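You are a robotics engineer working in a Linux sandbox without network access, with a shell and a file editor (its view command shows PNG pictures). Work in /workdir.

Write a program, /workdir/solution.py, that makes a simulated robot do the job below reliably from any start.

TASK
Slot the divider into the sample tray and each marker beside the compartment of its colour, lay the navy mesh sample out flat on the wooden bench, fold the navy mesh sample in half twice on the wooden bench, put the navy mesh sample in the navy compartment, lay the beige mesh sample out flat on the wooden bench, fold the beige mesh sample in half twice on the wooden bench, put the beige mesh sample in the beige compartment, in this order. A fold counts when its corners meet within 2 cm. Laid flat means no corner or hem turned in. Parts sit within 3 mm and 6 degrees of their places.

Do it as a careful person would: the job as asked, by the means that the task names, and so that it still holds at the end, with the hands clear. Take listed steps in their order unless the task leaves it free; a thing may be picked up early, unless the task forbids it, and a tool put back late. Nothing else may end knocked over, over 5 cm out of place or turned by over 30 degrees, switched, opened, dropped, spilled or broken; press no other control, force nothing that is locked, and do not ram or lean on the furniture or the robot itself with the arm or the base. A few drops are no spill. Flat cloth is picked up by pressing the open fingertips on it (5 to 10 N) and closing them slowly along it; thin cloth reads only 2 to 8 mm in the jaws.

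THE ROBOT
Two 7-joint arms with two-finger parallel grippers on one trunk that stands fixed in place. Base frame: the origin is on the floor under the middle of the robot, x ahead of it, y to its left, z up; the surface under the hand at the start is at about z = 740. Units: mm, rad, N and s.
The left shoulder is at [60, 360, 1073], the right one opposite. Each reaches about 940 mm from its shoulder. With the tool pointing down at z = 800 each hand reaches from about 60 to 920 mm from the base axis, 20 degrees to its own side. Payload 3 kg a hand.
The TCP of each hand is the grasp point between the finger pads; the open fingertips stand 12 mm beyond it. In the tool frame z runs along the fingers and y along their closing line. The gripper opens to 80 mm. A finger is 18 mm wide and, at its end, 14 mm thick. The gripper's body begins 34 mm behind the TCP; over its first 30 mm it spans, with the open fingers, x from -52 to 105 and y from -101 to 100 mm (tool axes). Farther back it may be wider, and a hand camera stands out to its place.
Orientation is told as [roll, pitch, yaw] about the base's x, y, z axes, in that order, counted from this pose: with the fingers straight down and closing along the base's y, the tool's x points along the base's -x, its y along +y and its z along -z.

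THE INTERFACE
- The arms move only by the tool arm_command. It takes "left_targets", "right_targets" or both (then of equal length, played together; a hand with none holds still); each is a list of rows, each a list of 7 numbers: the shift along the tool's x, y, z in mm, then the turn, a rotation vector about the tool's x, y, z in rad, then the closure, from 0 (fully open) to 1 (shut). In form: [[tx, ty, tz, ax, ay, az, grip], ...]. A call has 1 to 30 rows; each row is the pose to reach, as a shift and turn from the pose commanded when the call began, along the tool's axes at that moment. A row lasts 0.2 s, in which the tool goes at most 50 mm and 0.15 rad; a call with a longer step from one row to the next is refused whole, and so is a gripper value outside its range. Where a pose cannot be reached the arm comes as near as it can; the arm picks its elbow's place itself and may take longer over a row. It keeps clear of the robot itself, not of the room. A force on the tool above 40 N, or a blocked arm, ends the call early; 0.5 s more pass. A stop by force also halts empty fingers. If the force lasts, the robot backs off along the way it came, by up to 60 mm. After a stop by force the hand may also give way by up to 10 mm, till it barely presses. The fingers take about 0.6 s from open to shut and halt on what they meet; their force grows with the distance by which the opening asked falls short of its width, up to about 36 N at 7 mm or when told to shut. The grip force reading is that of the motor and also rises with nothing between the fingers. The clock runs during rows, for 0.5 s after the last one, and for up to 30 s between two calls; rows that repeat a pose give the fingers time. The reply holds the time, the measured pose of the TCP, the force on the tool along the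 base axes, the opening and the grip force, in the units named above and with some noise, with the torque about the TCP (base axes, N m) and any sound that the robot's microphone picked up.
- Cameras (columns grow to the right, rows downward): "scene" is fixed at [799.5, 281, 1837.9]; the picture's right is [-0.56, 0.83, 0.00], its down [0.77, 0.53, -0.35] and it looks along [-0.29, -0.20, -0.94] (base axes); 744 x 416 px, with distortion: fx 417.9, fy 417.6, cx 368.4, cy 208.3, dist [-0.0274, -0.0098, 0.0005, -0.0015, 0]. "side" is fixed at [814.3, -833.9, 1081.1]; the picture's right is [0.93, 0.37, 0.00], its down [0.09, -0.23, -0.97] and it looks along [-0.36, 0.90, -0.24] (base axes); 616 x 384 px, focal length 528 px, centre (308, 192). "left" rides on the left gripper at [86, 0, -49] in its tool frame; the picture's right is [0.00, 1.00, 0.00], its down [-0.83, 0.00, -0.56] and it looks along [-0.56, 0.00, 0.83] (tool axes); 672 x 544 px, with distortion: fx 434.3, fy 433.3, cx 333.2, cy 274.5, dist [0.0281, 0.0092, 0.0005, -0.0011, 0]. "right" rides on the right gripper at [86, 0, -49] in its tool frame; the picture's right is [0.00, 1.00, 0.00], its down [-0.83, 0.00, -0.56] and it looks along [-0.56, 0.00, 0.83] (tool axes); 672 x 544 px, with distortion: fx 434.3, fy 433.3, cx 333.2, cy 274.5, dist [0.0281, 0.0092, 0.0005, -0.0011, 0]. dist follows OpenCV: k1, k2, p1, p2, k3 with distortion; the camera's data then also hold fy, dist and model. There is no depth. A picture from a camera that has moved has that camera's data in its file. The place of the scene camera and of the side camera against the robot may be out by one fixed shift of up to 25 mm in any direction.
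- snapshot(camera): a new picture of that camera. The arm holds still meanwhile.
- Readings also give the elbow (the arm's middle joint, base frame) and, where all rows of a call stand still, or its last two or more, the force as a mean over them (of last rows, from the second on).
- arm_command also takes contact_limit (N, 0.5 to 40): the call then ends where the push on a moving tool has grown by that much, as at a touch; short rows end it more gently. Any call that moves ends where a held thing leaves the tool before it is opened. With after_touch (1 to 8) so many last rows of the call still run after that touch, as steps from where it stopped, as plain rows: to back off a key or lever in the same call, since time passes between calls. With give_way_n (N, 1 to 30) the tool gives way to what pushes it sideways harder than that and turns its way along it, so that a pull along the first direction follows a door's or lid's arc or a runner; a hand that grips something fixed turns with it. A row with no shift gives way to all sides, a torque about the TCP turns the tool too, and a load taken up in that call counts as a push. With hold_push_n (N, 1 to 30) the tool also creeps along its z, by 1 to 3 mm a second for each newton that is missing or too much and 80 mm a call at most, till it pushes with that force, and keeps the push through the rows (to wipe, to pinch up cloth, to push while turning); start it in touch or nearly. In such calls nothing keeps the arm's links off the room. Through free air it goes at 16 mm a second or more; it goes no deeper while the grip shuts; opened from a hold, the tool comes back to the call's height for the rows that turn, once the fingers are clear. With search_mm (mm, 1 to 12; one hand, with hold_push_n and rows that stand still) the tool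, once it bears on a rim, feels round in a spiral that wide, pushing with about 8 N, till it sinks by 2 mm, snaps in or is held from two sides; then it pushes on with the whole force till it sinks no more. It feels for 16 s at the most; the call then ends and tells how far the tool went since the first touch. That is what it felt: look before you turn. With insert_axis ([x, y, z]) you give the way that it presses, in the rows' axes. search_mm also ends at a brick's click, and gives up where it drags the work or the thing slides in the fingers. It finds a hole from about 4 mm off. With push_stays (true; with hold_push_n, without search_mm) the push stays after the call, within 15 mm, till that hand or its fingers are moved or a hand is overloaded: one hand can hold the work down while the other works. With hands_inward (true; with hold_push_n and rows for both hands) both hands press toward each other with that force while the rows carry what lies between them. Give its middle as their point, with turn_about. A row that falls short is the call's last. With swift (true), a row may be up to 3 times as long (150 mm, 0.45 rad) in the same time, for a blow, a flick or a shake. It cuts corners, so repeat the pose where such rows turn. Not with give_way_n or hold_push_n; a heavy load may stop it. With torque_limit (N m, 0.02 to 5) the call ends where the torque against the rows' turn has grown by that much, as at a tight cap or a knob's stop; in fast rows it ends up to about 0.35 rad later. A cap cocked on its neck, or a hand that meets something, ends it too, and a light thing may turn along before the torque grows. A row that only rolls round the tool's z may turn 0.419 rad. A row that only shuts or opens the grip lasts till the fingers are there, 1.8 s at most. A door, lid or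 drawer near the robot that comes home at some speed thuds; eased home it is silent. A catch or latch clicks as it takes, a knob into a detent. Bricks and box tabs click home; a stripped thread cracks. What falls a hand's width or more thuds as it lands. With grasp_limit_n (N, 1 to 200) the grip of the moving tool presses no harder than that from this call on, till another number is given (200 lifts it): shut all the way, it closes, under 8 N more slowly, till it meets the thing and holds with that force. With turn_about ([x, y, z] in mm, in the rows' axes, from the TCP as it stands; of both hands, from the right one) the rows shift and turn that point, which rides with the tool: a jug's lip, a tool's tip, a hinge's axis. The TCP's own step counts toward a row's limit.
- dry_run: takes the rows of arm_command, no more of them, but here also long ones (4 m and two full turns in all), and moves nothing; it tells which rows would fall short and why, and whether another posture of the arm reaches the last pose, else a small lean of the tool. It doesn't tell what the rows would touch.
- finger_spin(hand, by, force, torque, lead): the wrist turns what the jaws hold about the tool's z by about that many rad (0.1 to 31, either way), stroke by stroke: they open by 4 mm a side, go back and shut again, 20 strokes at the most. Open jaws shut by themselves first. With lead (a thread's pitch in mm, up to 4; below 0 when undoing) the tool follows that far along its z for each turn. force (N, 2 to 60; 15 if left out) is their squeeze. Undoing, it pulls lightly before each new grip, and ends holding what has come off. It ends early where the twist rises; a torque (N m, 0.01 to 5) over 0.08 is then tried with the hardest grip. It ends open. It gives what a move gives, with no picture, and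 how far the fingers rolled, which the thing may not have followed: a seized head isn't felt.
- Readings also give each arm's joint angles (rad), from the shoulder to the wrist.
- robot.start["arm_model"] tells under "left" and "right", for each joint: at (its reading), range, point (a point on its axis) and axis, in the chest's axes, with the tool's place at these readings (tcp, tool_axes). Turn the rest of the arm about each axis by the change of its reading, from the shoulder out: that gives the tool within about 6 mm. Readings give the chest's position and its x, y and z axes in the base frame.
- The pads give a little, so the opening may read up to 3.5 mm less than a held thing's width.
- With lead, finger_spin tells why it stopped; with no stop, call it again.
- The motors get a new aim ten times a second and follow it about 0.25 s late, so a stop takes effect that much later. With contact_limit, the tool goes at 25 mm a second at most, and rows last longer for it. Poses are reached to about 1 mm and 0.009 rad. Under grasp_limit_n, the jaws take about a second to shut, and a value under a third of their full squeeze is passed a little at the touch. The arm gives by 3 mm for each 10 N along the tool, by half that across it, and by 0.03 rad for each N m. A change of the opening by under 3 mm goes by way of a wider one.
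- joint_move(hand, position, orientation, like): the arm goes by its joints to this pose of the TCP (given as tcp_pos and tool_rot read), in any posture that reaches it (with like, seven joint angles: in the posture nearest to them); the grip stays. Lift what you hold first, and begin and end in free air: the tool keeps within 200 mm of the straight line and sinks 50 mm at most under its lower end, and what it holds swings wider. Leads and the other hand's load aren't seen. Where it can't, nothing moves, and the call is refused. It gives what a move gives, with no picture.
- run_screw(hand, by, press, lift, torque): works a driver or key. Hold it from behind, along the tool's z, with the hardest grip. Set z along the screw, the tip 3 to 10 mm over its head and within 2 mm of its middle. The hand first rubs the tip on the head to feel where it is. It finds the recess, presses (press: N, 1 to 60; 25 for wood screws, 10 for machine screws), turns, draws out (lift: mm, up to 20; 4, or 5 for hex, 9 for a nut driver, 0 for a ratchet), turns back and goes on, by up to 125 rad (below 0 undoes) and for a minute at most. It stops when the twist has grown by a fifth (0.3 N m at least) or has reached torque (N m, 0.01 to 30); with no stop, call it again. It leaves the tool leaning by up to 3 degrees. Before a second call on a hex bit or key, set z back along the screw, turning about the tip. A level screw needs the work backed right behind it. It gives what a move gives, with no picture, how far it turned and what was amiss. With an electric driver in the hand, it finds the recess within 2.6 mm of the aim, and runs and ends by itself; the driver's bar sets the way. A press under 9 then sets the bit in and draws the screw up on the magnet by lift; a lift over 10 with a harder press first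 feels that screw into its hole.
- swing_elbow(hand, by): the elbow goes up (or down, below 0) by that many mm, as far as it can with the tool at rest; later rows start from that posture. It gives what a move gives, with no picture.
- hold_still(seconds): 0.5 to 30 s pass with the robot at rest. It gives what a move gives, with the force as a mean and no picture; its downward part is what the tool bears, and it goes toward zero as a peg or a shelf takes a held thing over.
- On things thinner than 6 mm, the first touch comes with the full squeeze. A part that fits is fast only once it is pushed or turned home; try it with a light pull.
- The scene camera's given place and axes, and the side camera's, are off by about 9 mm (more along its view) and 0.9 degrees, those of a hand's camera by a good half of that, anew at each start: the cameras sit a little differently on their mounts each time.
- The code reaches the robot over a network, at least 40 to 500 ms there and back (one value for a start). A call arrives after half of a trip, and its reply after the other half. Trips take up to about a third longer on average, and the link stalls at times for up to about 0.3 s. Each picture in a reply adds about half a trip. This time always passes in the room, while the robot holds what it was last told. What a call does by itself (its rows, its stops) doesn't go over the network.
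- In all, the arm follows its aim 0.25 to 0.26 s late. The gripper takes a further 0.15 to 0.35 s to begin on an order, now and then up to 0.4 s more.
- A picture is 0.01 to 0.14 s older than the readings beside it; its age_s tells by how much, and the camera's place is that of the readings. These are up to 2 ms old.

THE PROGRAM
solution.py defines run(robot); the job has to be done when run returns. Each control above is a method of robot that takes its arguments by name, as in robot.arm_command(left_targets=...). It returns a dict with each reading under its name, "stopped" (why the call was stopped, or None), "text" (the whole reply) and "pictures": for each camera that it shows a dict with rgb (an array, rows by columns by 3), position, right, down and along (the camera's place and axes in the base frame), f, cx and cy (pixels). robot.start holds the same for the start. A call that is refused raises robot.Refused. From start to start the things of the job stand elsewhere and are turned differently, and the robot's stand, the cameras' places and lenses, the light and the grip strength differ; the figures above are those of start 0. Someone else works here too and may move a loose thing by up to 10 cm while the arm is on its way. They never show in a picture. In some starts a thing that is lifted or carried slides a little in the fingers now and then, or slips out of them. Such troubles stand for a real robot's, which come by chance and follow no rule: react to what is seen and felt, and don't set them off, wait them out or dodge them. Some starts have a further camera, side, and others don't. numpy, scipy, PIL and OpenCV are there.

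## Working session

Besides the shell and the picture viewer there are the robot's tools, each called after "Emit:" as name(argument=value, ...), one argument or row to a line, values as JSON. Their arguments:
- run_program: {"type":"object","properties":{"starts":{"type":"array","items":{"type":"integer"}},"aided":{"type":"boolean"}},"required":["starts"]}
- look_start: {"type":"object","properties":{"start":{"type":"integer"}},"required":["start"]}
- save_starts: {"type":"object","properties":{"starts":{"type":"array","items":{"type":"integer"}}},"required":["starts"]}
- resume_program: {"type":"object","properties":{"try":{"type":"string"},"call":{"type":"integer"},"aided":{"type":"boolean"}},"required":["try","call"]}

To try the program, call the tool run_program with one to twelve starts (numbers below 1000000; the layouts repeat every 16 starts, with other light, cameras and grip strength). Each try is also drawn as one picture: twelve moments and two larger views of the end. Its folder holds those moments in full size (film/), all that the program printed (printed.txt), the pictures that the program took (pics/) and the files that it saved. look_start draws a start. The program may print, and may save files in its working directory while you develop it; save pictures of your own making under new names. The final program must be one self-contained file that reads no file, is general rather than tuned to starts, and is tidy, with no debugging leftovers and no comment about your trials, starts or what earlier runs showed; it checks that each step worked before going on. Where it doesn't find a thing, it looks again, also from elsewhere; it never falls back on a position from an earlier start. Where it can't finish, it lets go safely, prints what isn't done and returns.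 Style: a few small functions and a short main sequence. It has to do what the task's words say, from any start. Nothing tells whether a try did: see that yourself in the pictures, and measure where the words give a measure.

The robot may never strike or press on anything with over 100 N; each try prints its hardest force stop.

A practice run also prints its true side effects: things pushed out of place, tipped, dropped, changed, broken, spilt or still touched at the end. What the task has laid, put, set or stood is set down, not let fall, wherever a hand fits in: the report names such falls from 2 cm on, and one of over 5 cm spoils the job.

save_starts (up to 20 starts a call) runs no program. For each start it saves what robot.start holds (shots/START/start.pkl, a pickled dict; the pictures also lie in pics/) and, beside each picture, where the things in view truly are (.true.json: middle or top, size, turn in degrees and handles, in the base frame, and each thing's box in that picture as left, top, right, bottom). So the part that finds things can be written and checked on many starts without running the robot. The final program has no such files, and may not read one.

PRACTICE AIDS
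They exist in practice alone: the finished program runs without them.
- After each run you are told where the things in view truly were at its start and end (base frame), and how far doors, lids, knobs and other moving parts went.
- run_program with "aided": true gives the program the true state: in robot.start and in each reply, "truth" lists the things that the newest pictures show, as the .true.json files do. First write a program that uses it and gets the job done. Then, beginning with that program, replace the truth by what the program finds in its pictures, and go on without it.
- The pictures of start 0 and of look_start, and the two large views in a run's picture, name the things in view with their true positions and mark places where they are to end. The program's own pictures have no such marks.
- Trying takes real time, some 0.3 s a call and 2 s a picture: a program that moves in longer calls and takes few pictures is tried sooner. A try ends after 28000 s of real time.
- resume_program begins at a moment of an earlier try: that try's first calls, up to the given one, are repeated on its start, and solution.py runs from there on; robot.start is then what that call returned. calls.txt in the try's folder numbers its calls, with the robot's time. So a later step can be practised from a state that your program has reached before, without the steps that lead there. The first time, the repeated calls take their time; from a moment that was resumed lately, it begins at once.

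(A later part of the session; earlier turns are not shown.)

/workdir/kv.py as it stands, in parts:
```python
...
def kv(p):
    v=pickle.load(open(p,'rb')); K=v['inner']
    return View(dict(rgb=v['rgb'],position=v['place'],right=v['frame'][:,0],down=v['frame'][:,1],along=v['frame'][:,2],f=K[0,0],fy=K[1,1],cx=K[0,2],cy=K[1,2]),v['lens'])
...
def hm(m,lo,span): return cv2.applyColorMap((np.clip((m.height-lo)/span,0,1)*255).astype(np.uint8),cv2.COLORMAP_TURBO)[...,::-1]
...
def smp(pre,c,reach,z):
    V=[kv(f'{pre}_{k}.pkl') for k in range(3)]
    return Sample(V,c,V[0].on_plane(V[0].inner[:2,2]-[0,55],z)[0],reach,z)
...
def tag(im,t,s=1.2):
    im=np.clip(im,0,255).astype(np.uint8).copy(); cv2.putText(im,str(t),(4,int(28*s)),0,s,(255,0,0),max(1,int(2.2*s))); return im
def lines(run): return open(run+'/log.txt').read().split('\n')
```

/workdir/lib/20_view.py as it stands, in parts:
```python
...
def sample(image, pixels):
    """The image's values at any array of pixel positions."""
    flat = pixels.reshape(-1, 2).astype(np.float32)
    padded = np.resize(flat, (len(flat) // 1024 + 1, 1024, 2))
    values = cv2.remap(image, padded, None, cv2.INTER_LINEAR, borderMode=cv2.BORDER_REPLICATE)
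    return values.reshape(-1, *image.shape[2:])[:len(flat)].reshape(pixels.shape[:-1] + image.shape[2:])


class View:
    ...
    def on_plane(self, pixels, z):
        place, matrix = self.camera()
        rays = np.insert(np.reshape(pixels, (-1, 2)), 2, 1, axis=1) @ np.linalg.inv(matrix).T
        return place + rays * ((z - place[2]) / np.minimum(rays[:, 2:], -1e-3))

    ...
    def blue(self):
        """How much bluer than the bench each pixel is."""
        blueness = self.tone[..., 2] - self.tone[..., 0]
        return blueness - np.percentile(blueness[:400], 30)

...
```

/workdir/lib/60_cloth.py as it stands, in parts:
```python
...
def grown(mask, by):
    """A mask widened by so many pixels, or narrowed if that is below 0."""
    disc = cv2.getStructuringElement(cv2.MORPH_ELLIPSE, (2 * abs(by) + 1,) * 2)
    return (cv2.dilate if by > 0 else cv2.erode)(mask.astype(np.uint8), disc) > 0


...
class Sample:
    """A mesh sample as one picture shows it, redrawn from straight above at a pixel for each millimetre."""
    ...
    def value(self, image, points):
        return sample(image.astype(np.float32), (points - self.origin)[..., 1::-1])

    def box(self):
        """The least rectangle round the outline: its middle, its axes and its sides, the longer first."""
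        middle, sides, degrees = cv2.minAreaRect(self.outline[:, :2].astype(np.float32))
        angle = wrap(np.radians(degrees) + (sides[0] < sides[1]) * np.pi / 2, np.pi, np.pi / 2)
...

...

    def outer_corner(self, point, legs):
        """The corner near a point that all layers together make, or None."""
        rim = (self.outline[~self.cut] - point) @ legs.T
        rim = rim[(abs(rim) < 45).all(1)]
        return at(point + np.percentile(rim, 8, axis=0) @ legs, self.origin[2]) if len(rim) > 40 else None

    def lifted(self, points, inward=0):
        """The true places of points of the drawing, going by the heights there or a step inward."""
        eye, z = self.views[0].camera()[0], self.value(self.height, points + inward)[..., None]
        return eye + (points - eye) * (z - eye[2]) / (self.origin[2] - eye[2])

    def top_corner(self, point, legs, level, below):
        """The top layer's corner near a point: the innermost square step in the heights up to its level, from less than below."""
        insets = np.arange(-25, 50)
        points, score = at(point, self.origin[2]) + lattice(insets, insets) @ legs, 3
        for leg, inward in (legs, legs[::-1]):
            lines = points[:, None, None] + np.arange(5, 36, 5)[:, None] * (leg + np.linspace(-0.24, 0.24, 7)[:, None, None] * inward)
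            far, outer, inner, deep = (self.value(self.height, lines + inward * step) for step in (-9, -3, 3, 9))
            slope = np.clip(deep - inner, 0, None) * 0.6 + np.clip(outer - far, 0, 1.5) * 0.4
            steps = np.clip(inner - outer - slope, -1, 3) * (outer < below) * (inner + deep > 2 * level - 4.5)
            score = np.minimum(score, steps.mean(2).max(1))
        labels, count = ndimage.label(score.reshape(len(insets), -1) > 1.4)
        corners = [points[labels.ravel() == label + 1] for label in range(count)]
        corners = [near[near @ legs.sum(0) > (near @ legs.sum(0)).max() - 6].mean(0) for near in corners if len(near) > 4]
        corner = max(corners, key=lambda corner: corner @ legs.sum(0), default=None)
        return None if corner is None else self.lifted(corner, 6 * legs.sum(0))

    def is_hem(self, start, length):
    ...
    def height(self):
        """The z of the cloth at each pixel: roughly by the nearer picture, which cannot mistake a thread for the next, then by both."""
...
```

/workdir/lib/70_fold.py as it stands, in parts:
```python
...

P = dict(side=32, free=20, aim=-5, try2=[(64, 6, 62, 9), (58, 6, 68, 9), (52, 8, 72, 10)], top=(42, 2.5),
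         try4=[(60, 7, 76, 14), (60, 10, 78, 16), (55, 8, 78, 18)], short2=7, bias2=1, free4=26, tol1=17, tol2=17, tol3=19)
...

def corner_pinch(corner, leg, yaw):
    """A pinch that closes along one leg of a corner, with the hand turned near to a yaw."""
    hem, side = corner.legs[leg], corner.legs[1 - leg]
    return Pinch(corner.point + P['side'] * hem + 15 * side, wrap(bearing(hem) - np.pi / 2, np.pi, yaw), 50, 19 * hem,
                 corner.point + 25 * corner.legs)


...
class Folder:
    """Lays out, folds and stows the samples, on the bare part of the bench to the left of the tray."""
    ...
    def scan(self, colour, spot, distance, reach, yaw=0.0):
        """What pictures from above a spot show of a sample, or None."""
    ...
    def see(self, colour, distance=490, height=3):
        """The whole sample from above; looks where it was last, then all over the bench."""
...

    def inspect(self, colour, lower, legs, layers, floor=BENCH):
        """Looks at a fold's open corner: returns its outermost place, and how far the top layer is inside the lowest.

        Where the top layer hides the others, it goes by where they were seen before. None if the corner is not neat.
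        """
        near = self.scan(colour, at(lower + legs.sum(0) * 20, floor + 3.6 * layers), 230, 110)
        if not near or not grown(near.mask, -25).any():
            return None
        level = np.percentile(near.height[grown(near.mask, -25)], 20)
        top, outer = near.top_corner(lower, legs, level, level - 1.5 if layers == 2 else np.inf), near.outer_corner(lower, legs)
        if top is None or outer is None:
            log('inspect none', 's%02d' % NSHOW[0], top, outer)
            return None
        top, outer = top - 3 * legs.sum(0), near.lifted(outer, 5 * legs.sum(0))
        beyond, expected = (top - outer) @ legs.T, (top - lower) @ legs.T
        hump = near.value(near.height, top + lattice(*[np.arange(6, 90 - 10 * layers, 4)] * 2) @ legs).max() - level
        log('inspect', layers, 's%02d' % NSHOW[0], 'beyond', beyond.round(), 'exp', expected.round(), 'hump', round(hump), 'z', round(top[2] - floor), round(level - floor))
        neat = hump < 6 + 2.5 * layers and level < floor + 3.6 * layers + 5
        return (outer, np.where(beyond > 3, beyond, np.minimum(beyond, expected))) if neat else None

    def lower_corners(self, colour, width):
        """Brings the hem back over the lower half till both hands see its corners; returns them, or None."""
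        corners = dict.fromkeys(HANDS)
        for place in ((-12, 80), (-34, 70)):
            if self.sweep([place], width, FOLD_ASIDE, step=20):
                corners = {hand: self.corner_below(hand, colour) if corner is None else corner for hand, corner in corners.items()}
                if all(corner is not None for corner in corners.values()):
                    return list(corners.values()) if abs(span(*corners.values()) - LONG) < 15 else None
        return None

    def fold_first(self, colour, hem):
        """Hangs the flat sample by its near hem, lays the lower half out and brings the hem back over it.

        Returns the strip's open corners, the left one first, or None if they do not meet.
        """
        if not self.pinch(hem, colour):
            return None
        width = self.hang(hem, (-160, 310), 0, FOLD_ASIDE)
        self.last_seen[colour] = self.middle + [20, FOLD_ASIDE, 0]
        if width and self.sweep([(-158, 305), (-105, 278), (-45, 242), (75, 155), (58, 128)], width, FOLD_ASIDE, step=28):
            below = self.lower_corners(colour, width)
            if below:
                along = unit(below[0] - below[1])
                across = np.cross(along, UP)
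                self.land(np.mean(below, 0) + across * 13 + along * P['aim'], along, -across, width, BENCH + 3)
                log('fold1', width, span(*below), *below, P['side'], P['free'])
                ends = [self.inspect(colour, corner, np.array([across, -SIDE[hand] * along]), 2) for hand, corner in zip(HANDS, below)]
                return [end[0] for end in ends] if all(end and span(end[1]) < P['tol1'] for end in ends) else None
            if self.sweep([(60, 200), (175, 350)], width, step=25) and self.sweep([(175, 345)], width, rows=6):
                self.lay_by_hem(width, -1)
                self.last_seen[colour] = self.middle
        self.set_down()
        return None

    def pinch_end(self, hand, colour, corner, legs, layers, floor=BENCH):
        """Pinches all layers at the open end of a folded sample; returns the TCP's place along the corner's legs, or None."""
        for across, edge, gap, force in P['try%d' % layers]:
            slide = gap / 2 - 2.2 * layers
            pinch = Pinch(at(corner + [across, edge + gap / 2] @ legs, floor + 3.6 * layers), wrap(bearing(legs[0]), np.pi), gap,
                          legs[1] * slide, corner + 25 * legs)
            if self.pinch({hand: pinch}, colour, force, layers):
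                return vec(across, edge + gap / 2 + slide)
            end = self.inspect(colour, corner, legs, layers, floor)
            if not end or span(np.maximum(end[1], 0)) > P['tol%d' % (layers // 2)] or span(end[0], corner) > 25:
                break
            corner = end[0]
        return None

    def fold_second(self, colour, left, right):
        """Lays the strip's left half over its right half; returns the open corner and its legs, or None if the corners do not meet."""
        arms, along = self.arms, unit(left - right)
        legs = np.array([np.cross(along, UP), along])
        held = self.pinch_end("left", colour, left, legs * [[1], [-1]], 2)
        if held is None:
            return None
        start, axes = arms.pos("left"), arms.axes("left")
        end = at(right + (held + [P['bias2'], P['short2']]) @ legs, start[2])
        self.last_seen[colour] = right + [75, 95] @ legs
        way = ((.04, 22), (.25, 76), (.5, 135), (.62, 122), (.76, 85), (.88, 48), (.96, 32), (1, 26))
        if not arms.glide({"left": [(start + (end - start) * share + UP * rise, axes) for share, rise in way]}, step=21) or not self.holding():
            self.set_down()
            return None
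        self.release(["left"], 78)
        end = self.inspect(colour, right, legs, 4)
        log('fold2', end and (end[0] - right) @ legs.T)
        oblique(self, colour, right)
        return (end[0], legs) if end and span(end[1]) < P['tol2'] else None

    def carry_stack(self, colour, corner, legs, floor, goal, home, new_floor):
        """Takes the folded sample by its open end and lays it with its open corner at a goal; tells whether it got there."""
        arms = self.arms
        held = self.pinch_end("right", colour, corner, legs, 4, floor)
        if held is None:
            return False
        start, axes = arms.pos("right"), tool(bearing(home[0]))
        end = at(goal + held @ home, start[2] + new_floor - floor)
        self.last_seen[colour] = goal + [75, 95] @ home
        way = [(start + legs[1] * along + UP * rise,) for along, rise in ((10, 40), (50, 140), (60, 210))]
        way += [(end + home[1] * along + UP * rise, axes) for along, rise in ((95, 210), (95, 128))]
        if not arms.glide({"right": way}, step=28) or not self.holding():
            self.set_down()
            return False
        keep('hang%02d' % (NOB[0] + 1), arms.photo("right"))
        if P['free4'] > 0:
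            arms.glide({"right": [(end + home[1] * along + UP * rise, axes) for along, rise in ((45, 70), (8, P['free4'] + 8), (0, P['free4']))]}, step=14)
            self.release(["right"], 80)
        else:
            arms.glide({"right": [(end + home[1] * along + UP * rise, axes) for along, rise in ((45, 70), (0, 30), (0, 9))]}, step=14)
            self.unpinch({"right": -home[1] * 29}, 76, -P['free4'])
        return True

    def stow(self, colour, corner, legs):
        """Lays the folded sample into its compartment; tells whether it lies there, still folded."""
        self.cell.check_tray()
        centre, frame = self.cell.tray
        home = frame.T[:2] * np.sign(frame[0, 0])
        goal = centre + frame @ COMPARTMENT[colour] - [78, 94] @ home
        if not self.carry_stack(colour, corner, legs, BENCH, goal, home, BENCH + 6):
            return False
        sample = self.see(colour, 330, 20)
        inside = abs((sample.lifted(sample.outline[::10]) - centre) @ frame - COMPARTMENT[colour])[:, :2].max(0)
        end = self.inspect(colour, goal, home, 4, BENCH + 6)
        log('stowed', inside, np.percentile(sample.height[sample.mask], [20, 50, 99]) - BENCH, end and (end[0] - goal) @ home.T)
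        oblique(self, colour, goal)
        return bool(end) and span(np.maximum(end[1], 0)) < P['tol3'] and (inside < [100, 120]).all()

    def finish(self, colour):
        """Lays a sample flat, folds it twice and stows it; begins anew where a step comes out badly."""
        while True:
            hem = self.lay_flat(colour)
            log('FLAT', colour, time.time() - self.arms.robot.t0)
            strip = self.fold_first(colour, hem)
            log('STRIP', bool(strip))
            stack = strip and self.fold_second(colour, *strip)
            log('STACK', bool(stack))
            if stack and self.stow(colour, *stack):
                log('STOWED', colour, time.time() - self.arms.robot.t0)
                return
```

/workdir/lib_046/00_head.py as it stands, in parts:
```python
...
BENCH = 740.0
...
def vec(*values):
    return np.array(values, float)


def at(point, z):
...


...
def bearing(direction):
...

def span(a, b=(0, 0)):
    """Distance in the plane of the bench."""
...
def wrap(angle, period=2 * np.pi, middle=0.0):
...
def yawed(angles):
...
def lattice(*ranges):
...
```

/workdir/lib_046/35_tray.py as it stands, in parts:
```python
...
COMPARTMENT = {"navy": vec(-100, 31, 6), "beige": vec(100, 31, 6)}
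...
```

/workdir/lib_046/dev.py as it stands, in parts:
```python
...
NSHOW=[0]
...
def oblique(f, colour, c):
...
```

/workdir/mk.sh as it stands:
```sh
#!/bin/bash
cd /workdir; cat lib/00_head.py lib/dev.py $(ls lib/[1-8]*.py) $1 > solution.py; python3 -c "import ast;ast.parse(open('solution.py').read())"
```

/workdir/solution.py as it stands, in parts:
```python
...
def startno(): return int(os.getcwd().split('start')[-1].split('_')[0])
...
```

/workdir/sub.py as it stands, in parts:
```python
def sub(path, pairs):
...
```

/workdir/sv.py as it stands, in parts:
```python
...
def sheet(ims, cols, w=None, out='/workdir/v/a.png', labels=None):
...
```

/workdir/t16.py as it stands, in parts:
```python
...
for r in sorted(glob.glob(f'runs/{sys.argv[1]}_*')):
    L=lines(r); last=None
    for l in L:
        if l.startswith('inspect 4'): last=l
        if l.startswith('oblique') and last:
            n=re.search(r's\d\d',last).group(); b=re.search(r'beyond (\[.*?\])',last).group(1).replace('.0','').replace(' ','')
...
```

View /workdir/v/a.png

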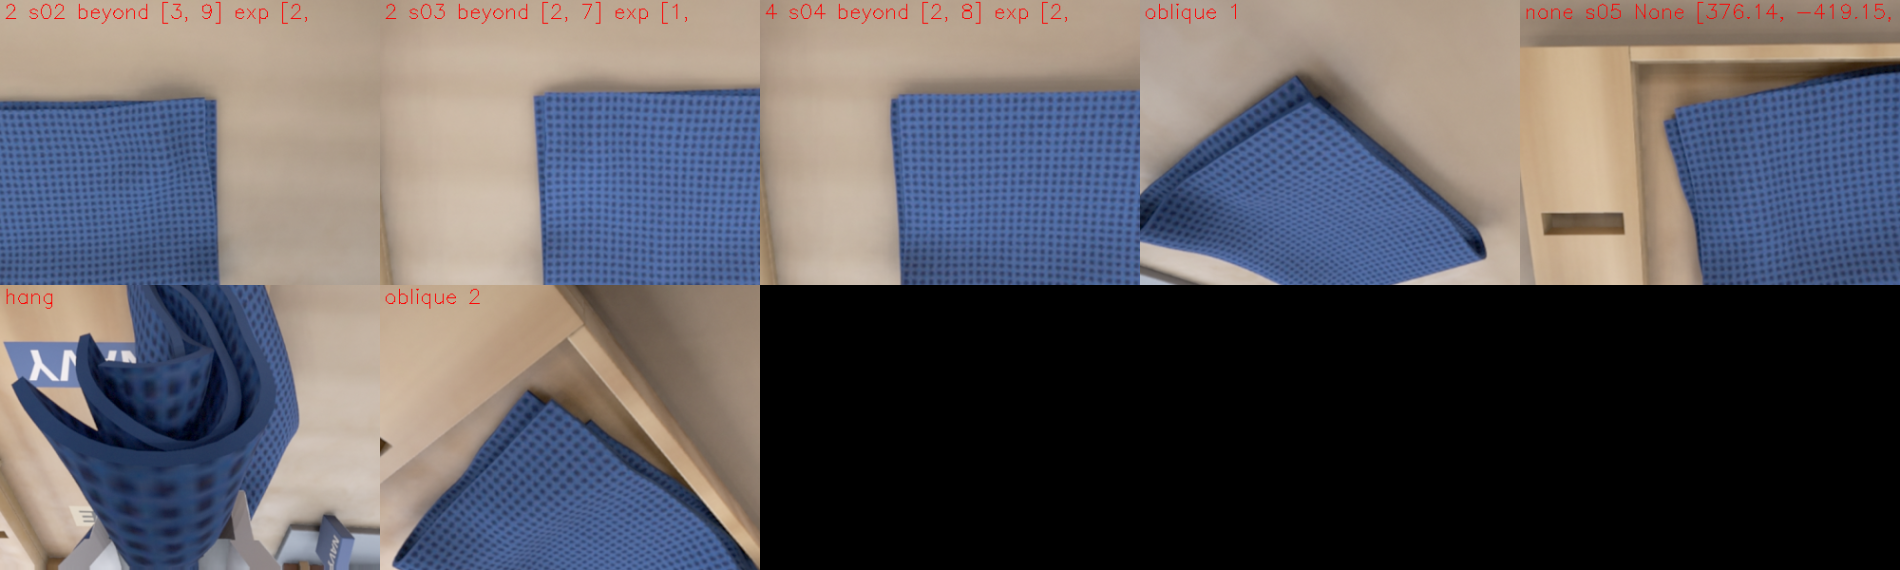

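```bash
cd /workdir; cat sv.py; grep -h "inspect 4\|inspect none\|stowed" runs/04[5-7]*/log.txt | wc -l; cat > t34.py <<'E'
# all 4-layer close-ups: tone + height
exec(open('kv.py').read()); import sys
ims=[]
for r in sorted(glob.glob('runs/04[67]_*')):
    L=lines(r); four=False
    for i,l in enumerate(L):
        if l.startswith('pinched'): four = l.split()[-1] in('2','4')
        if l.startswith('inspect 4') or (l.startswith('inspect none') and four):
            n=re.search(r's\d\d',l).group(); V=[kv(f'{r}/{n}_{k}.pkl') for k in range(3)]
            c='navy' if np.median(V[0].blue[250:350,330:400])>0.4 else 'beige'
            m=Sample(V,c,V[0].on_plane(V[0].inner[:2,2]-[0,55],755)[0]+[30,30,0],110,755)
            lv=np.percentile(m.height[grown(m.mask,-25)],20)
            t=m.tone; im=np.clip((280*np.exp(t)-12)/(1+np.exp(t)),0,255); im=np.clip((im-im.mean())*1.5+140,0,255)
            ims.append(tag(np.hstack([im,hm(m,lv-12,28)]),r[-3:]+' '+n+' '+l[8:12]+' %.0f'%(lv-740),0.6))
sheet(ims,4,w=480); print(len(ims))
E
python3 t34.py
```

```text
import pickle, glob, sys, numpy as np, cv2
src = ''.join(open(f).read() for f in sorted(glob.glob('/workdir/lib/[0-8]*.py')))
exec(src); log = lambda *a: None
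def load(path):
    d = pickle.load(open(path,'rb')); out = {}; lens = {'left': np.zeros(6), 'right': np.zeros(6)}
    for k, v in d.items():
        if k == 'truth' or v is None: out[k] = v; continue
        K=v['inner']; w = View(dict(rgb=v['rgb'],position=v['place'],right=v['frame'][:,0],down=v['frame'][:,1],along=v['frame'][:,2],f=K[0,0],fy=K[1,1],cx=K[0,2],cy=K[1,2],dist=v['dist']),None)
        w.lens = lens['left' if k[:2] in ('lt','lp','na','be') or k=='ovL' else 'right']; out[k] = w
    out['lens'] = lens
    return out
SV = {int(p.split('start')[1].split('/')[0]): p for p in glob.glob('/workdir/runs/024_*/survey.pkl')}
def sheet(ims, cols, w=None, out='/workdir/v/a.png', labels=None):
    ims = [np.clip(i,0,255).astype(np.uint8) for i in ims]
    ims = [cv2.cvtColor(i, cv2.COLOR_GRAY2RGB) if i.ndim==2 else i for i in ims]
    if w: ims = [cv2.resize(i,(w,int(i.shape[0]*w/i.shape[1])),interpolation=cv2.INTER_AREA if w<i.shape[1] else cv2.INTER_CUBIC) for i in ims]
    H = max(i.shape[0] for i in ims); W = max(i.shape[1] for i in ims); rows = -(-len(ims)//cols)
    S = np.zeros((rows*H, cols*W, 3), np.uint8)
    for k,i in enumerate(ims):
        y,x = k//cols*H, k%cols*W; S[y:y+i.shape[0], x:x+i.shape[1]] = i
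        if labels: cv2.putText(S,str(labels[k]),(x+3,y+14),0,0.5,(255,0,0),1)
    cv2.imwrite(out, S[...,::-1])
def loadc(s):
    d=load(SV[s]); tray,lens=pickle.load(open('/workdir/calib.pkl','rb'))[s]
    for h in lens: d['lens'][h][:]=lens[h]
    d['tray']=tray
    return d
import json
def pv(path, lens):
    j=json.load(open(path[:-4]+'.json')); j=j.get('camera',j) if isinstance(j.get('camera'),dict) else j
    j['rgb']=cv2.imread(path)[...,::-1]; return View(j,lens)
def calib(run):
    lens=np.zeros(6); P=sorted(glob.glob(run+'/pics/*_right.png'))[1:]; V=[pv(p,lens) for p in P]
    pose=tray_in(V[0]); views=V[:4]
    seeds = [TRAY.fit([view], *TRAY.hunt([view], pose[0][None], pose[1][None], [10, 10, 6, .02, .02, .03]), range(6), signed=True) for view in views]
    tray = TRAY.fit(views, at(pose[0], BENCH), yawed(bearing(pose[1][:, 0])), [0, 1, 5], [lens], True, seeds)
    return V, tray
def draw(m):
    t=m.tone; im=np.clip((280*np.exp(t)-12)/(1+np.exp(t)),0,255); im=np.clip((im-im[m.seen].mean())*1.3+140,0,255).astype(np.uint8); im[~m.seen]//=3
    P=lambda p:(int(round(p[1]-m.origin[1])),int(round(p[0]-m.origin[0])))
    if m.area:
        for p in m.outline[::2]: im[P(p)[::-1]]=(255,0,0)
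    for c in m.corners:
        for l in c.legs: cv2.line(im,P(c.point),P(c.point+l*c.clear),(0,255,0),1)
        cv2.putText(im,str(int(c.clear)),P(c.point+c.legs.sum(0)*25),0,0.6,(255,255,0),2)
    return im
35Traceback (most recent call last):
  File "/workdir/t34.py", line 9, in <module>
    n=re.search(r's\d\d',l).group(); V=[kv(f'{r}/{n}_{k}.pkl') for k in range(3)]
      ^^^^^^^^^^^^^^^^^^^^^^^^^^^
AttributeError: 'NoneType' object has no attribute 'group'
```

View /workdir/v/a.png

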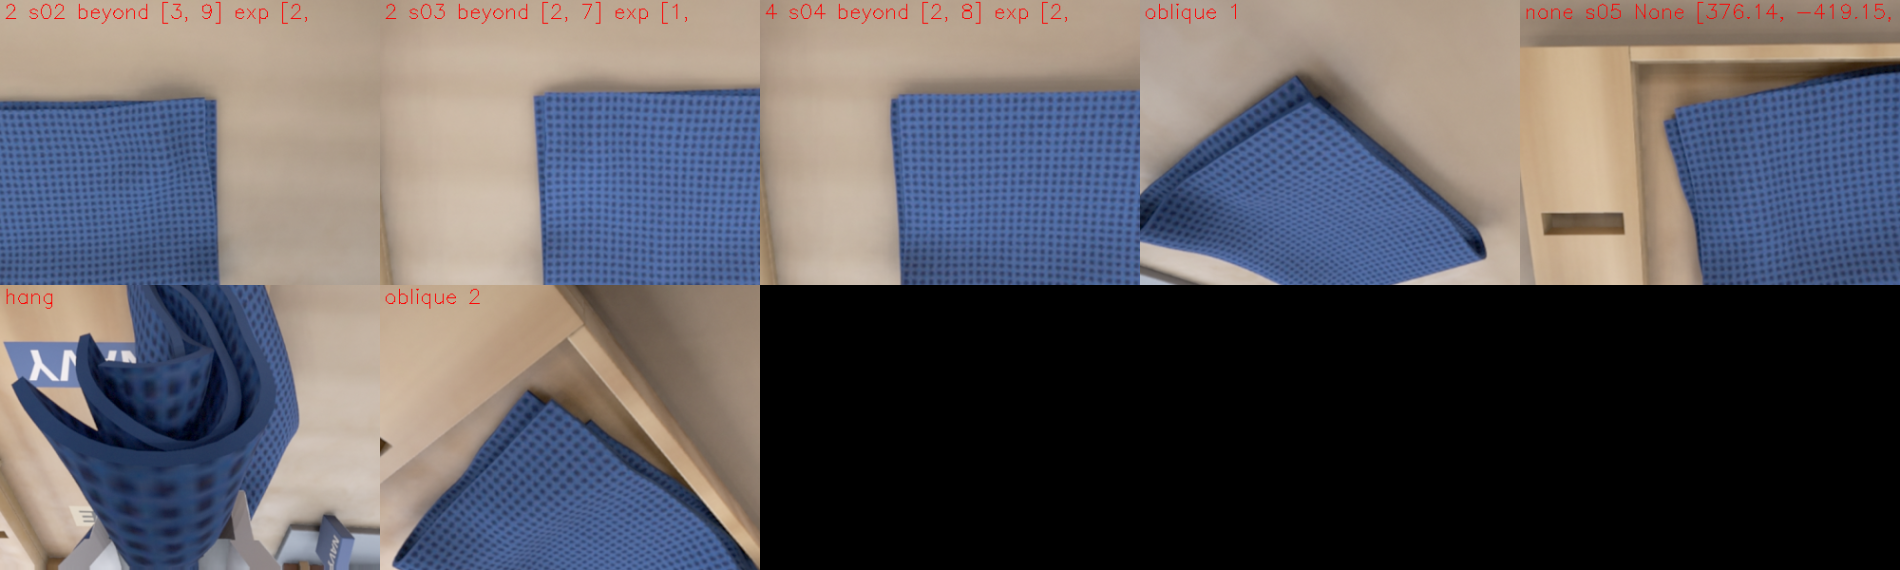

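```bash
cd /workdir; python3 - <<'E'
s=open('t34.py').read()
s=s.replace("    for i,l in enumerate(L):\n","    last=None\n    for i,l in enumerate(L):\n        if l.startswith('see s'): last=int(l[5:7])\n")
s=s.replace("n=re.search(r's\\d\\d',l).group(); V","g=re.search(r's\\d\\d',l); n=g.group() if g else 's%02d'%(last+1); last=int(n[1:]); V")
open('t34.py','w').write(s)
E
python3 t34.py
```

```text
10
```

View /workdir/v/a.png

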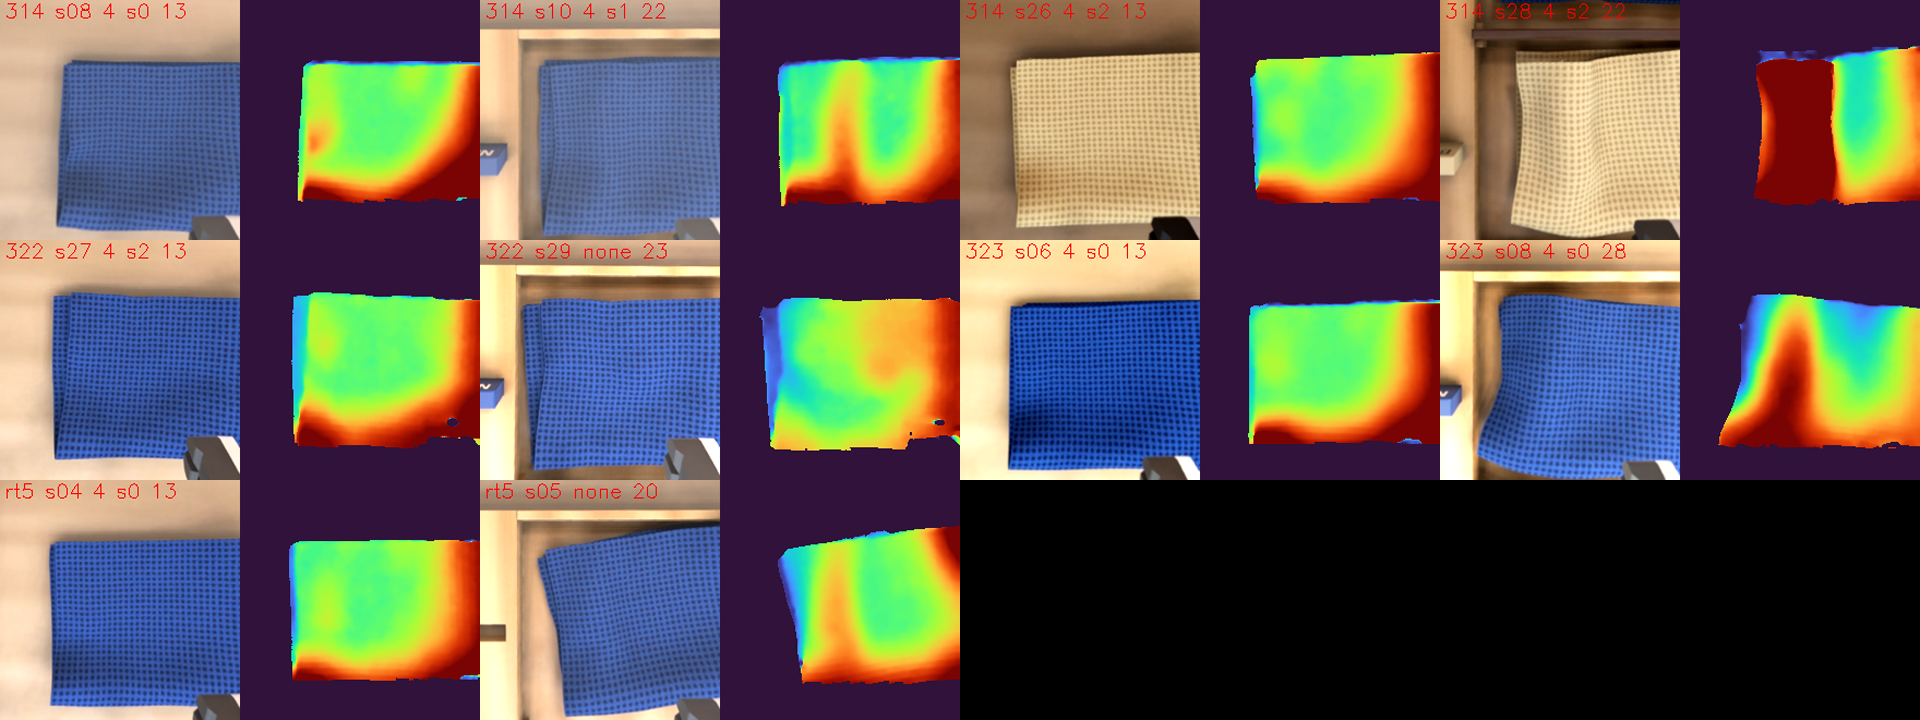

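```bash
cd /workdir; for r in runs/04[567]*; do grep -H "^fold2\|^inspect 4\|^stowed\|^P " $r/log.txt | sed 's#runs/##;s#/log.txt##' ; done | grep -v ":P " | cut -c1-150; grep -n "COMPARTMENT\|^TRAY\|def fixed_boxes" -A3 lib/3*.py | head -50
```

```text
045_start300:inspect 4 s16 beyond [5.0, 23.0] exp [4.0, 14.0] hump 6 z 15 15
045_start300:fold2 [-0.3, -8.51]
045_start300:inspect 4 s18 beyond [1.0, 1.0] exp [-4.0, 29.0] hump 30 z 44 16
045_start300:stowed [83.26, 110.19] [22.83, 34.06, 50.09] None
045_start303:inspect 4 s16 beyond [6.0, 8.0] exp [4.0, 3.0] hump 13 z 25 13
045_start303:fold2 [-2.09, -5.01]
045_start304:inspect 4 s11 beyond [10.0, 26.0] exp [8.0, 12.0] hump 7 z 13 12
045_start304:fold2 [-1.62, -14.02]
045_start306:inspect 4 s10 beyond [-0.0, 18.0] exp [-4.0, 12.0] hump 3 z 17 15
045_start306:fold2 [-3.69, -5.55]
045_start306:inspect 4 s12 beyond [4.0, 0.0] exp [6.0, 2.0] hump 5 z 10 15
045_start306:stowed [84.48, 108.82] [20.48, 27.72, 42.57] [2.11, 1.22]
045_start307:inspect 4 s11 beyond [0.0, 21.0] exp [-4.0, 18.0] hump 4 z 16 13
045_start307:fold2 [-4.38, -3.47]
045_start307:inspect 4 s13 beyond [-0.0, 15.0] exp [5.0, 26.0] hump 8 z 15 21
045_start307:stowed [87.81, 115.19] [24.73, 32.46, 42.34] [4.79, 10.62]
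045_start307:inspect 4 s22 beyond [45.0, 10.0] exp [44.0, 14.0] hump 28 z 11 11
045_start307:fold2 None
045_start308:inspect 4 s17 beyond [0.0, 23.0] exp [-4.0, 18.0] hump 9 z 21 14
045_start308:fold2 [-4.01, -4.73]
045_start308:inspect 4 s19 beyond [-7.0, 14.0] exp [-4.0, 25.0] hump 10 z 20 15
045_start308:stowed [84.58, 115.32] [21.76, 30.39, 44.04] [3.26, 10.75]
045_start309:inspect 4 s29 beyond [5.0, 12.0] exp [3.0, -0.0] hump 1 z 12 12
045_start309:fold2 [-1.83, -12.12]
045_start310:inspect 4 s21 beyond [3.0, 21.0] exp [-1.0, 12.0] hump 3 z 15 15
045_start310:fold2 [-3.49, -9.07]
045_start310:inspect 4 s23 beyond [4.0, 15.0] exp [3.0, 28.0] hump 8 z 18 16
045_start310:stowed [78.9, 112.3] [21.6, 29.03, 43.53] [-0.49, 12.7]
046_start314:inspect 4 s08 beyond [5.0, 7.0] exp [5.0, 7.0] hump 4 z 15 13
046_start314:fold2 [0.04, 0.61]
046_start314:inspect 4 s10 beyond [7.0, 9.0] exp [7.0, 6.0] hump 7 z 14 16
046_start314:stowed [81.84, 100.51] [19.32, 27.44, 43.16] [-0.78, -3.03]
046_start314:inspect 4 s26 beyond [1.0, 8.0] exp [0.0, -3.0] hump 3 z 14 13
046_start314:fold2 [-1.26, -11.26]
046_start314:inspect 4 s28 beyond [10.0, 7.0] exp [2.0, 22.0] hump 33 z 38 16
046_start314:stowed [88.65, 99.16] [24.58, 33.75, 53.5] None
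046_start322:inspect 4 s27 beyond [3.0, 18.0] exp [-1.0, 9.0] hump 4 z 15 13
046_start322:fold2 [-3.96, -8.64]
046_start322:stowed [78.04, 113.04] [24.02, 28.56, 38.8] None
046_start323:inspect 4 s06 beyond [7.0, 5.0] exp [6.0, -4.0] hump 3 z 13 13
046_start323:fold2 [-0.92, -8.4]
046_start323:inspect 4 s08 beyond [3.0, 33.0] exp [-4.0, 34.0] hump 12 z 26 23
046_start323:stowed [85.32, 116.84] [29.69, 36.81, 48.58] None
047_start5:inspect 4 s04 beyond [2.0, 8.0] exp [2.0, -7.0] hump 2 z 13 13
047_start5:fold2 [-0.08, -15.14]
lib/35_tray.py:4:COMPARTMENT = {"navy": vec(-100, 31, 6), "beige": vec(100, 31, 6)}
lib/35_tray.py:5:TRAY_HEIGHT = 30.0
lib/35_tray.py:6:TRAY_RIM = (frame_edges(0, 0, TRAY_HEIGHT, 410, 310, True) + frame_edges(0, 31, TRAY_HEIGHT, 394, 232, False))
lib/35_tray.py:7:TRAY = Shape(TRAY_RIM + [edge for colour in COMPARTMENT for edge in
lib/35_tray.py:8:                         frame_edges(*COMPARTMENT[colour], 40, 120, colour == "beige")
lib/35_tray.py-9-                         + frame_edges(*SLOT[colour][:2], TRAY_HEIGHT, 14.6, 50.6, False)], 6, least=0.08)
lib/35_tray.py-10-
lib/35_tray.py-11-
--
lib/35_tray.py:21:                pose = TRAY.hunt([view], at(middle, BENCH + 6) - axes @ COMPARTMENT["navy"], axes, [6, 6, 5, .01, .01, .03])
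lib/35_tray.py-22-                log('tray_in', least, TRAY.score([view], *pose))
lib/35_tray.py-23-                if TRAY.score([view], *pose) > 0.35:
lib/35_tray.py-24-                    return pose
```

```bash
cd /workdir; for r in runs/046*; do grep -h " t=" $r/log.txt | tail -1 | cut -c1-40; done; cat t26.py | head -60; cat sub.py; cat sm.sh
```

```text
  #571 joint 3s t=1063  r [399.9, -690.4
  #487 joint 3s t=1047  r [399.1, -690.4
  #886 arm_c 2s t=1822  l [593.3, 196.9,
  #480 joint 2s t=904  r [399.8, -690.6,
  #748 joint 2s t=1398  r [399.1, -690.0
  #585 joint 4s t=1068  r [400.8, -689.5
  #647 joint 2s t=1398  r [399.3, -690.3
  #700 joint 3s t=1388  r [400.9, -689.4
  #818 arm_c 27s t=1697  l [411.3, 231.9
  #519 joint 4s t=1155  r [399.7, -690.1
  #816 arm_c 2s t=1484  r [400.2, -689.8
  #902 arm_c 18s t=1925  l [646.3, 43.7,
# smoke test of all cloth branches with the fake robot
exec(open('/workdir/kv.py').read()); from fake import Fake
NOB=[0]; keep=lambda *a:None; oblique=lambda *a:None
S=[smp(f'runs/045_start{k}/s{j:02d}',c,330,743) for k,j,c in ((301,1,'navy'),(301,2,'navy'),(301,14,'navy'),(308,20,'beige'),(301,6,'navy'),(307,19,'beige'))]
for front,side,ty in ((263,-87,-487),):
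  for P['side'] in (32,):
    r=Fake(globals(),3,4.5); r.t0=0; c=Cell(r); c.tray=(vec(front+288,ty,740),np.eye(3)); c.check_tray=lambda:None
    Folder.find_front=lambda s,b:front; f=Folder(c); f.still_there=lambda *a:True
    S[-1:]=S[-1:]; seq=iter(S*3); f.see=lambda *a:next(seq); txt=[]; log=lambda *a: txt.append(a[1]) if a[0]=='lay' else None
    try: hem=f.lay_flat('navy')
    except (Trouble,StopIteration) as e: print(e); continue
    f.corner_below=lambda hand,c: at(f.arms.pos(hand)+[-45,(189-f.width()/2)*SIDE[hand],0],743); f.inspect=lambda colour,lower,*a:(lower,vec(0,0))
    st=f.fold_first('navy',hem); r.width=10; st=f.fold_second('navy',*st); r.width=16; print(f.stow('navy',*st)); clear_hands(c.arms)
    print(front,txt,r.bad)
def sub(path, pairs):
    s=open(path).read()
    for a,b,new in pairs:
        i=s.index(a); j=s.index(b,i) if b else i+len(a)
        s=s[:i]+new+s[j:]
    open(path,'w').write(s)
#!/bin/bash
# sm.sh run [pattern]: short logs of a run
date; for d in /workdir/runs/$1_*; do echo "== $(basename $d)"; grep -v "^  #" $d/log.txt | grep -E "${2:-.}" | sed 's/\.0\b//g' | cut -c1-${3:-130}; done
```

```bash
cd /workdir; cp -r lib lib_047; python3 - <<'E'
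from sub import sub
sub('lib/60_cloth.py', [
("    def outer_corner(self", "    def lifted(", '''    def squared(self, point, legs):
        """The legs of a corner, turned to run with the weave there."""
        inside = point + lattice(*[np.arange(25, 70, 5)] * 2) @ legs
        cos, sin = (self.value(part(4 * self.twist) * self.mask, inside).sum() for part in (np.cos, np.sin))
        return legs @ yawed(wrap(np.arctan2(sin, cos) / 4 - bearing(legs[0]), np.pi / 2)).T

    def outer_corner(self, point, legs):
        """The corner near a point that all layers together make, or None."""
        rim = (self.outline[~self.cut] - point) @ legs.T
        rim = rim[(abs(rim) < 45).all(1)]
        return at(point + np.percentile(rim, 8, axis=0) @ legs, self.origin[2]) if len(rim) > 40 else None

    def sides(self, point, legs):
        """How far the outline reaches from a corner, along each of its legs."""
        rim = (self.outline - point) @ legs.T
        return vec(*(rim[abs(rim[:, 1 - k] - 35) < 20, k].max(initial=0) for k in (0, 1)))

''')])
sub('lib/70_fold.py', [
("P = dict(", "SHUT =", '''P = dict(side=32, free=20, aim=-8, try2=[(64, 6, 62, 9), (58, 6, 68, 9), (52, 8, 72, 10)], top=(42, 2.5),
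         try4=[(66, 7, 76, 14), (62, 9, 78, 16), (58, 8, 78, 18)], short2=11, bias2=0, free4=26, tol1=17, tol2=17, tol3=19)
'''),
("    def inspect(self", "    def lower_corners", '''    def inspect(self, colour, lower, legs, layers, floor=BENCH):
        """Looks at a fold's open corner; None if it is not neat.

        Where the top layer hides the lowest, it goes by where that was seen before.
        """
        near = self.scan(colour, at(lower + legs.sum(0) * 20, floor + 3.6 * layers), 230, 110)
        if not near or not grown(near.mask, -25).any():
            return None
        legs = near.squared(lower, legs) if layers > 2 else legs
        level = min(np.percentile(near.height[grown(near.mask, -25)], 20), floor + 3.3 * layers + 1.5)
        top, outer = near.top_corner(lower, legs, level, level - 1.5 if layers == 2 else np.inf), near.outer_corner(lower, legs)
        if top is None or outer is None:
            log('inspect none', layers, 's%02d' % NSHOW[0], top, outer)
            return None
        top, outer = top - 3 * legs.sum(0), near.lifted(outer, 5 * legs.sum(0))
        beyond, expected = (top - outer) @ legs.T, (top - lower) @ legs.T
        hump = near.value(near.height, top + lattice(*[np.arange(6, 90 - 10 * layers, 4)] * 2) @ legs).max() - level
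        log('inspect', layers, 's%02d' % NSHOW[0], 'beyond', beyond.round(), 'exp', expected.round(), 'hump', round(hump), 'z', round(top[2] - floor), round(level - floor),
            'turn', round(np.degrees(bearing(legs[0]))))
        return OpenEnd(outer, legs, beyond, np.where(beyond > 3, beyond, np.minimum(beyond, expected))) if hump < 6 + 2.5 * layers else None

'''),
("def corner_pinch(", None, '''class OpenEnd(NamedTuple):
    point: np.ndarray       # the outermost place of a fold's open corner
    legs: np.ndarray
    inset: np.ndarray       # how far the top layer's corner is inside it, along each leg
    offset: np.ndarray      # how far that corner is inside the lowest layer's


def corner_pinch('''),
("return [end[0] for end in ends] if all(end and span(end[1])", None, "return [end.point for end in ends] if all(end and span(end.offset)"),
("            if not end or span(np.maximum(end[1], 0)) > P['tol%d'", "        return None\n", '''            if not end or span(end.inset) > P['tol%d' % (layers // 2)] or span(end.point, corner) > 25:
                break
            corner = end.point
'''),
("        log('fold2', end", "    def carry_stack", '''        if end:
            whole = self.see(colour, 330, 13)
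            log('fold2', (end.point - right) @ legs.T, 'sides', whole.sides(end.point, end.legs), 'box', vec(*whole.box()[3:]))
        oblique(self, colour, right)
        return end if end and span(end.offset) < P['tol2'] else None

'''),
("((95, 210), (95, 128))", None, "((95, 210), (95, 115))"),
("((45, 70), (8, P['free4'] + 8)", None, "((48, 66), (8, P['free4'] + 8)"),
("    def stow(self, colour, corner, legs):", None, "    def stow(self, colour, stack):"),
("self.carry_stack(colour, corner, legs, BENCH,", None, "self.carry_stack(colour, stack.point, stack.legs, BENCH,"),
("        sample = self.see(colour, 330, 20)", "    def finish", '''        sample = self.see(colour, 330, 19)
        inside = abs((sample.lifted(sample.outline[::10]) - centre) @ frame - COMPARTMENT[colour])[:, :2].max(0)
        end = self.inspect(colour, goal, home, 4, BENCH + 6)
        log('stowed', inside, np.percentile(sample.height[sample.mask], [20, 50, 99]) - BENCH, end and (end.point - goal) @ home.T,
            'sides', end and sample.sides(end.point, end.legs), 'box', vec(*sample.box()[3:]))
        oblique(self, colour, goal)
        return bool(end) and span(end.inset) < P['tol3'] and (inside < [100, 120]).all()

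'''),
("self.stow(colour, *stack)", None, "self.stow(colour, stack)"),
])
E
sed -i 's/f.inspect=lambda colour,lower,\*a:(lower,vec(0,0))/f.inspect=lambda colour,lower,legs,*a:OpenEnd(lower,legs,vec(0,0),vec(0,0))/; s/f.stow(.navy.,\*st)/f.stow("navy",st)/' t26.py; python3 t26.py
cat > t35.py <<'E'
# offline inspect on saved 4-layer close-ups
exec(open('kv.py').read()); import sys
log=lambda *a: print(*[np.round(x,1).tolist() if isinstance(x,np.ndarray) else x for x in a]); NSHOW=[0]
for r,n,fl,w in [('046_start314',8,0,0),('046_start314',10,6,9),('046_start314',26,0,0),('046_start314',28,6,27),('046_start322',27,0,0),('046_start322',29,6,28),('046_start323',6,0,0),('046_start323',8,6,7),('047_start5',4,0,0),('047_start5',5,6,0)]:
    V=[kv(f'runs/{r}/s{n:02d}_{k}.pkl') for k in range(3)]; c='navy' if np.median(V[0].blue[250:350,330:400])>0.4 else 'beige'
    z=740+fl+14.4; spot=V[0].on_plane(V[0].inner[:2,2]-[0,57],z)[0]; NSHOW[0]=n
    f=Folder.__new__(Folder); f.scan=lambda *a: Sample(V,c,spot,110,z)
    print(r,end=' '); e=f.inspect(c,spot-[20,20,0],np.eye(3)[:2],4,740+fl)
    if e:
        m=smp(f'runs/{r}/s{w:02d}',c,200,759) if w else f.scan()
        print('    ', m.sides(e.point,e.legs).round(), np.round(m.box()[3:]))
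E
python3 t35.py
```

```text
False
263 ['drag', 'thread', 'drag', 'drag', 'hem'] []
046_start314 inspect 4 s08 beyond [6.0, 7.0] exp [1.0, 3.0] hump 4 z 15 13 turn -1
     [133. 134.] [136. 133.]
046_start314 inspect 4 s10 beyond [7.0, 7.0] exp [4.0, -0.0] hump 8 z 14 15 turn 1
     [155. 189.] [189. 157.]
046_start314 inspect 4 s26 beyond [2.0, 8.0] exp [-3.0, -7.0] hump 3 z 14 13 turn 2
     [135. 143.] [143. 139.]
046_start314 inspect 4 s28 beyond [9.0, 7.0] exp [-2.0, 16.0] hump 34 z 38 15 turn -1
046_start322 inspect 4 s27 beyond [3.0, 18.0] exp [-9.0, 5.0] hump 4 z 15 13 turn -3
     [141. 144.] [142. 140.]
046_start322 inspect 4 s29 beyond [3.0, 18.0] exp [-2.0, -6.0] hump 4 z 13 15 turn 0
     [150. 191.] [188. 154.]
046_start323 inspect 4 s06 beyond [7.0, 5.0] exp [5.0, -12.0] hump 2 z 13 13 turn 1
     [131. 145.] [145. 133.]
046_start323 inspect 4 s08 beyond [3.0, 33.0] exp [-7.0, 27.0] hump 20 z 26 15 turn -4
047_start5 inspect 4 s04 beyond [2.0, 7.0] exp [-1.0, -9.0] hump 2 z 13 13 turn 1
     [133. 145.] [144. 134.]
047_start5 inspect none 4 s05 None [382.8, -421.2, 760.4]
```

```bash
cd /workdir; cat > exp/f4.py <<'E'
job = run
@guarded
def run(robot):
    global LIMIT; LIMIT = 4200
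    k = startno()
    P.update(tol1=19, tol2=22, tol3=25, free4=[26, 17][k % 2])
    log('P', P['free4'])
    job(robot); log('DONE', time.time() - robot.t0)
E
./mk.sh exp/f4.py; python3 -m pyflakes solution.py 2>/dev/null | head; python3 -c "import solution"
```

```text
(no output)
```

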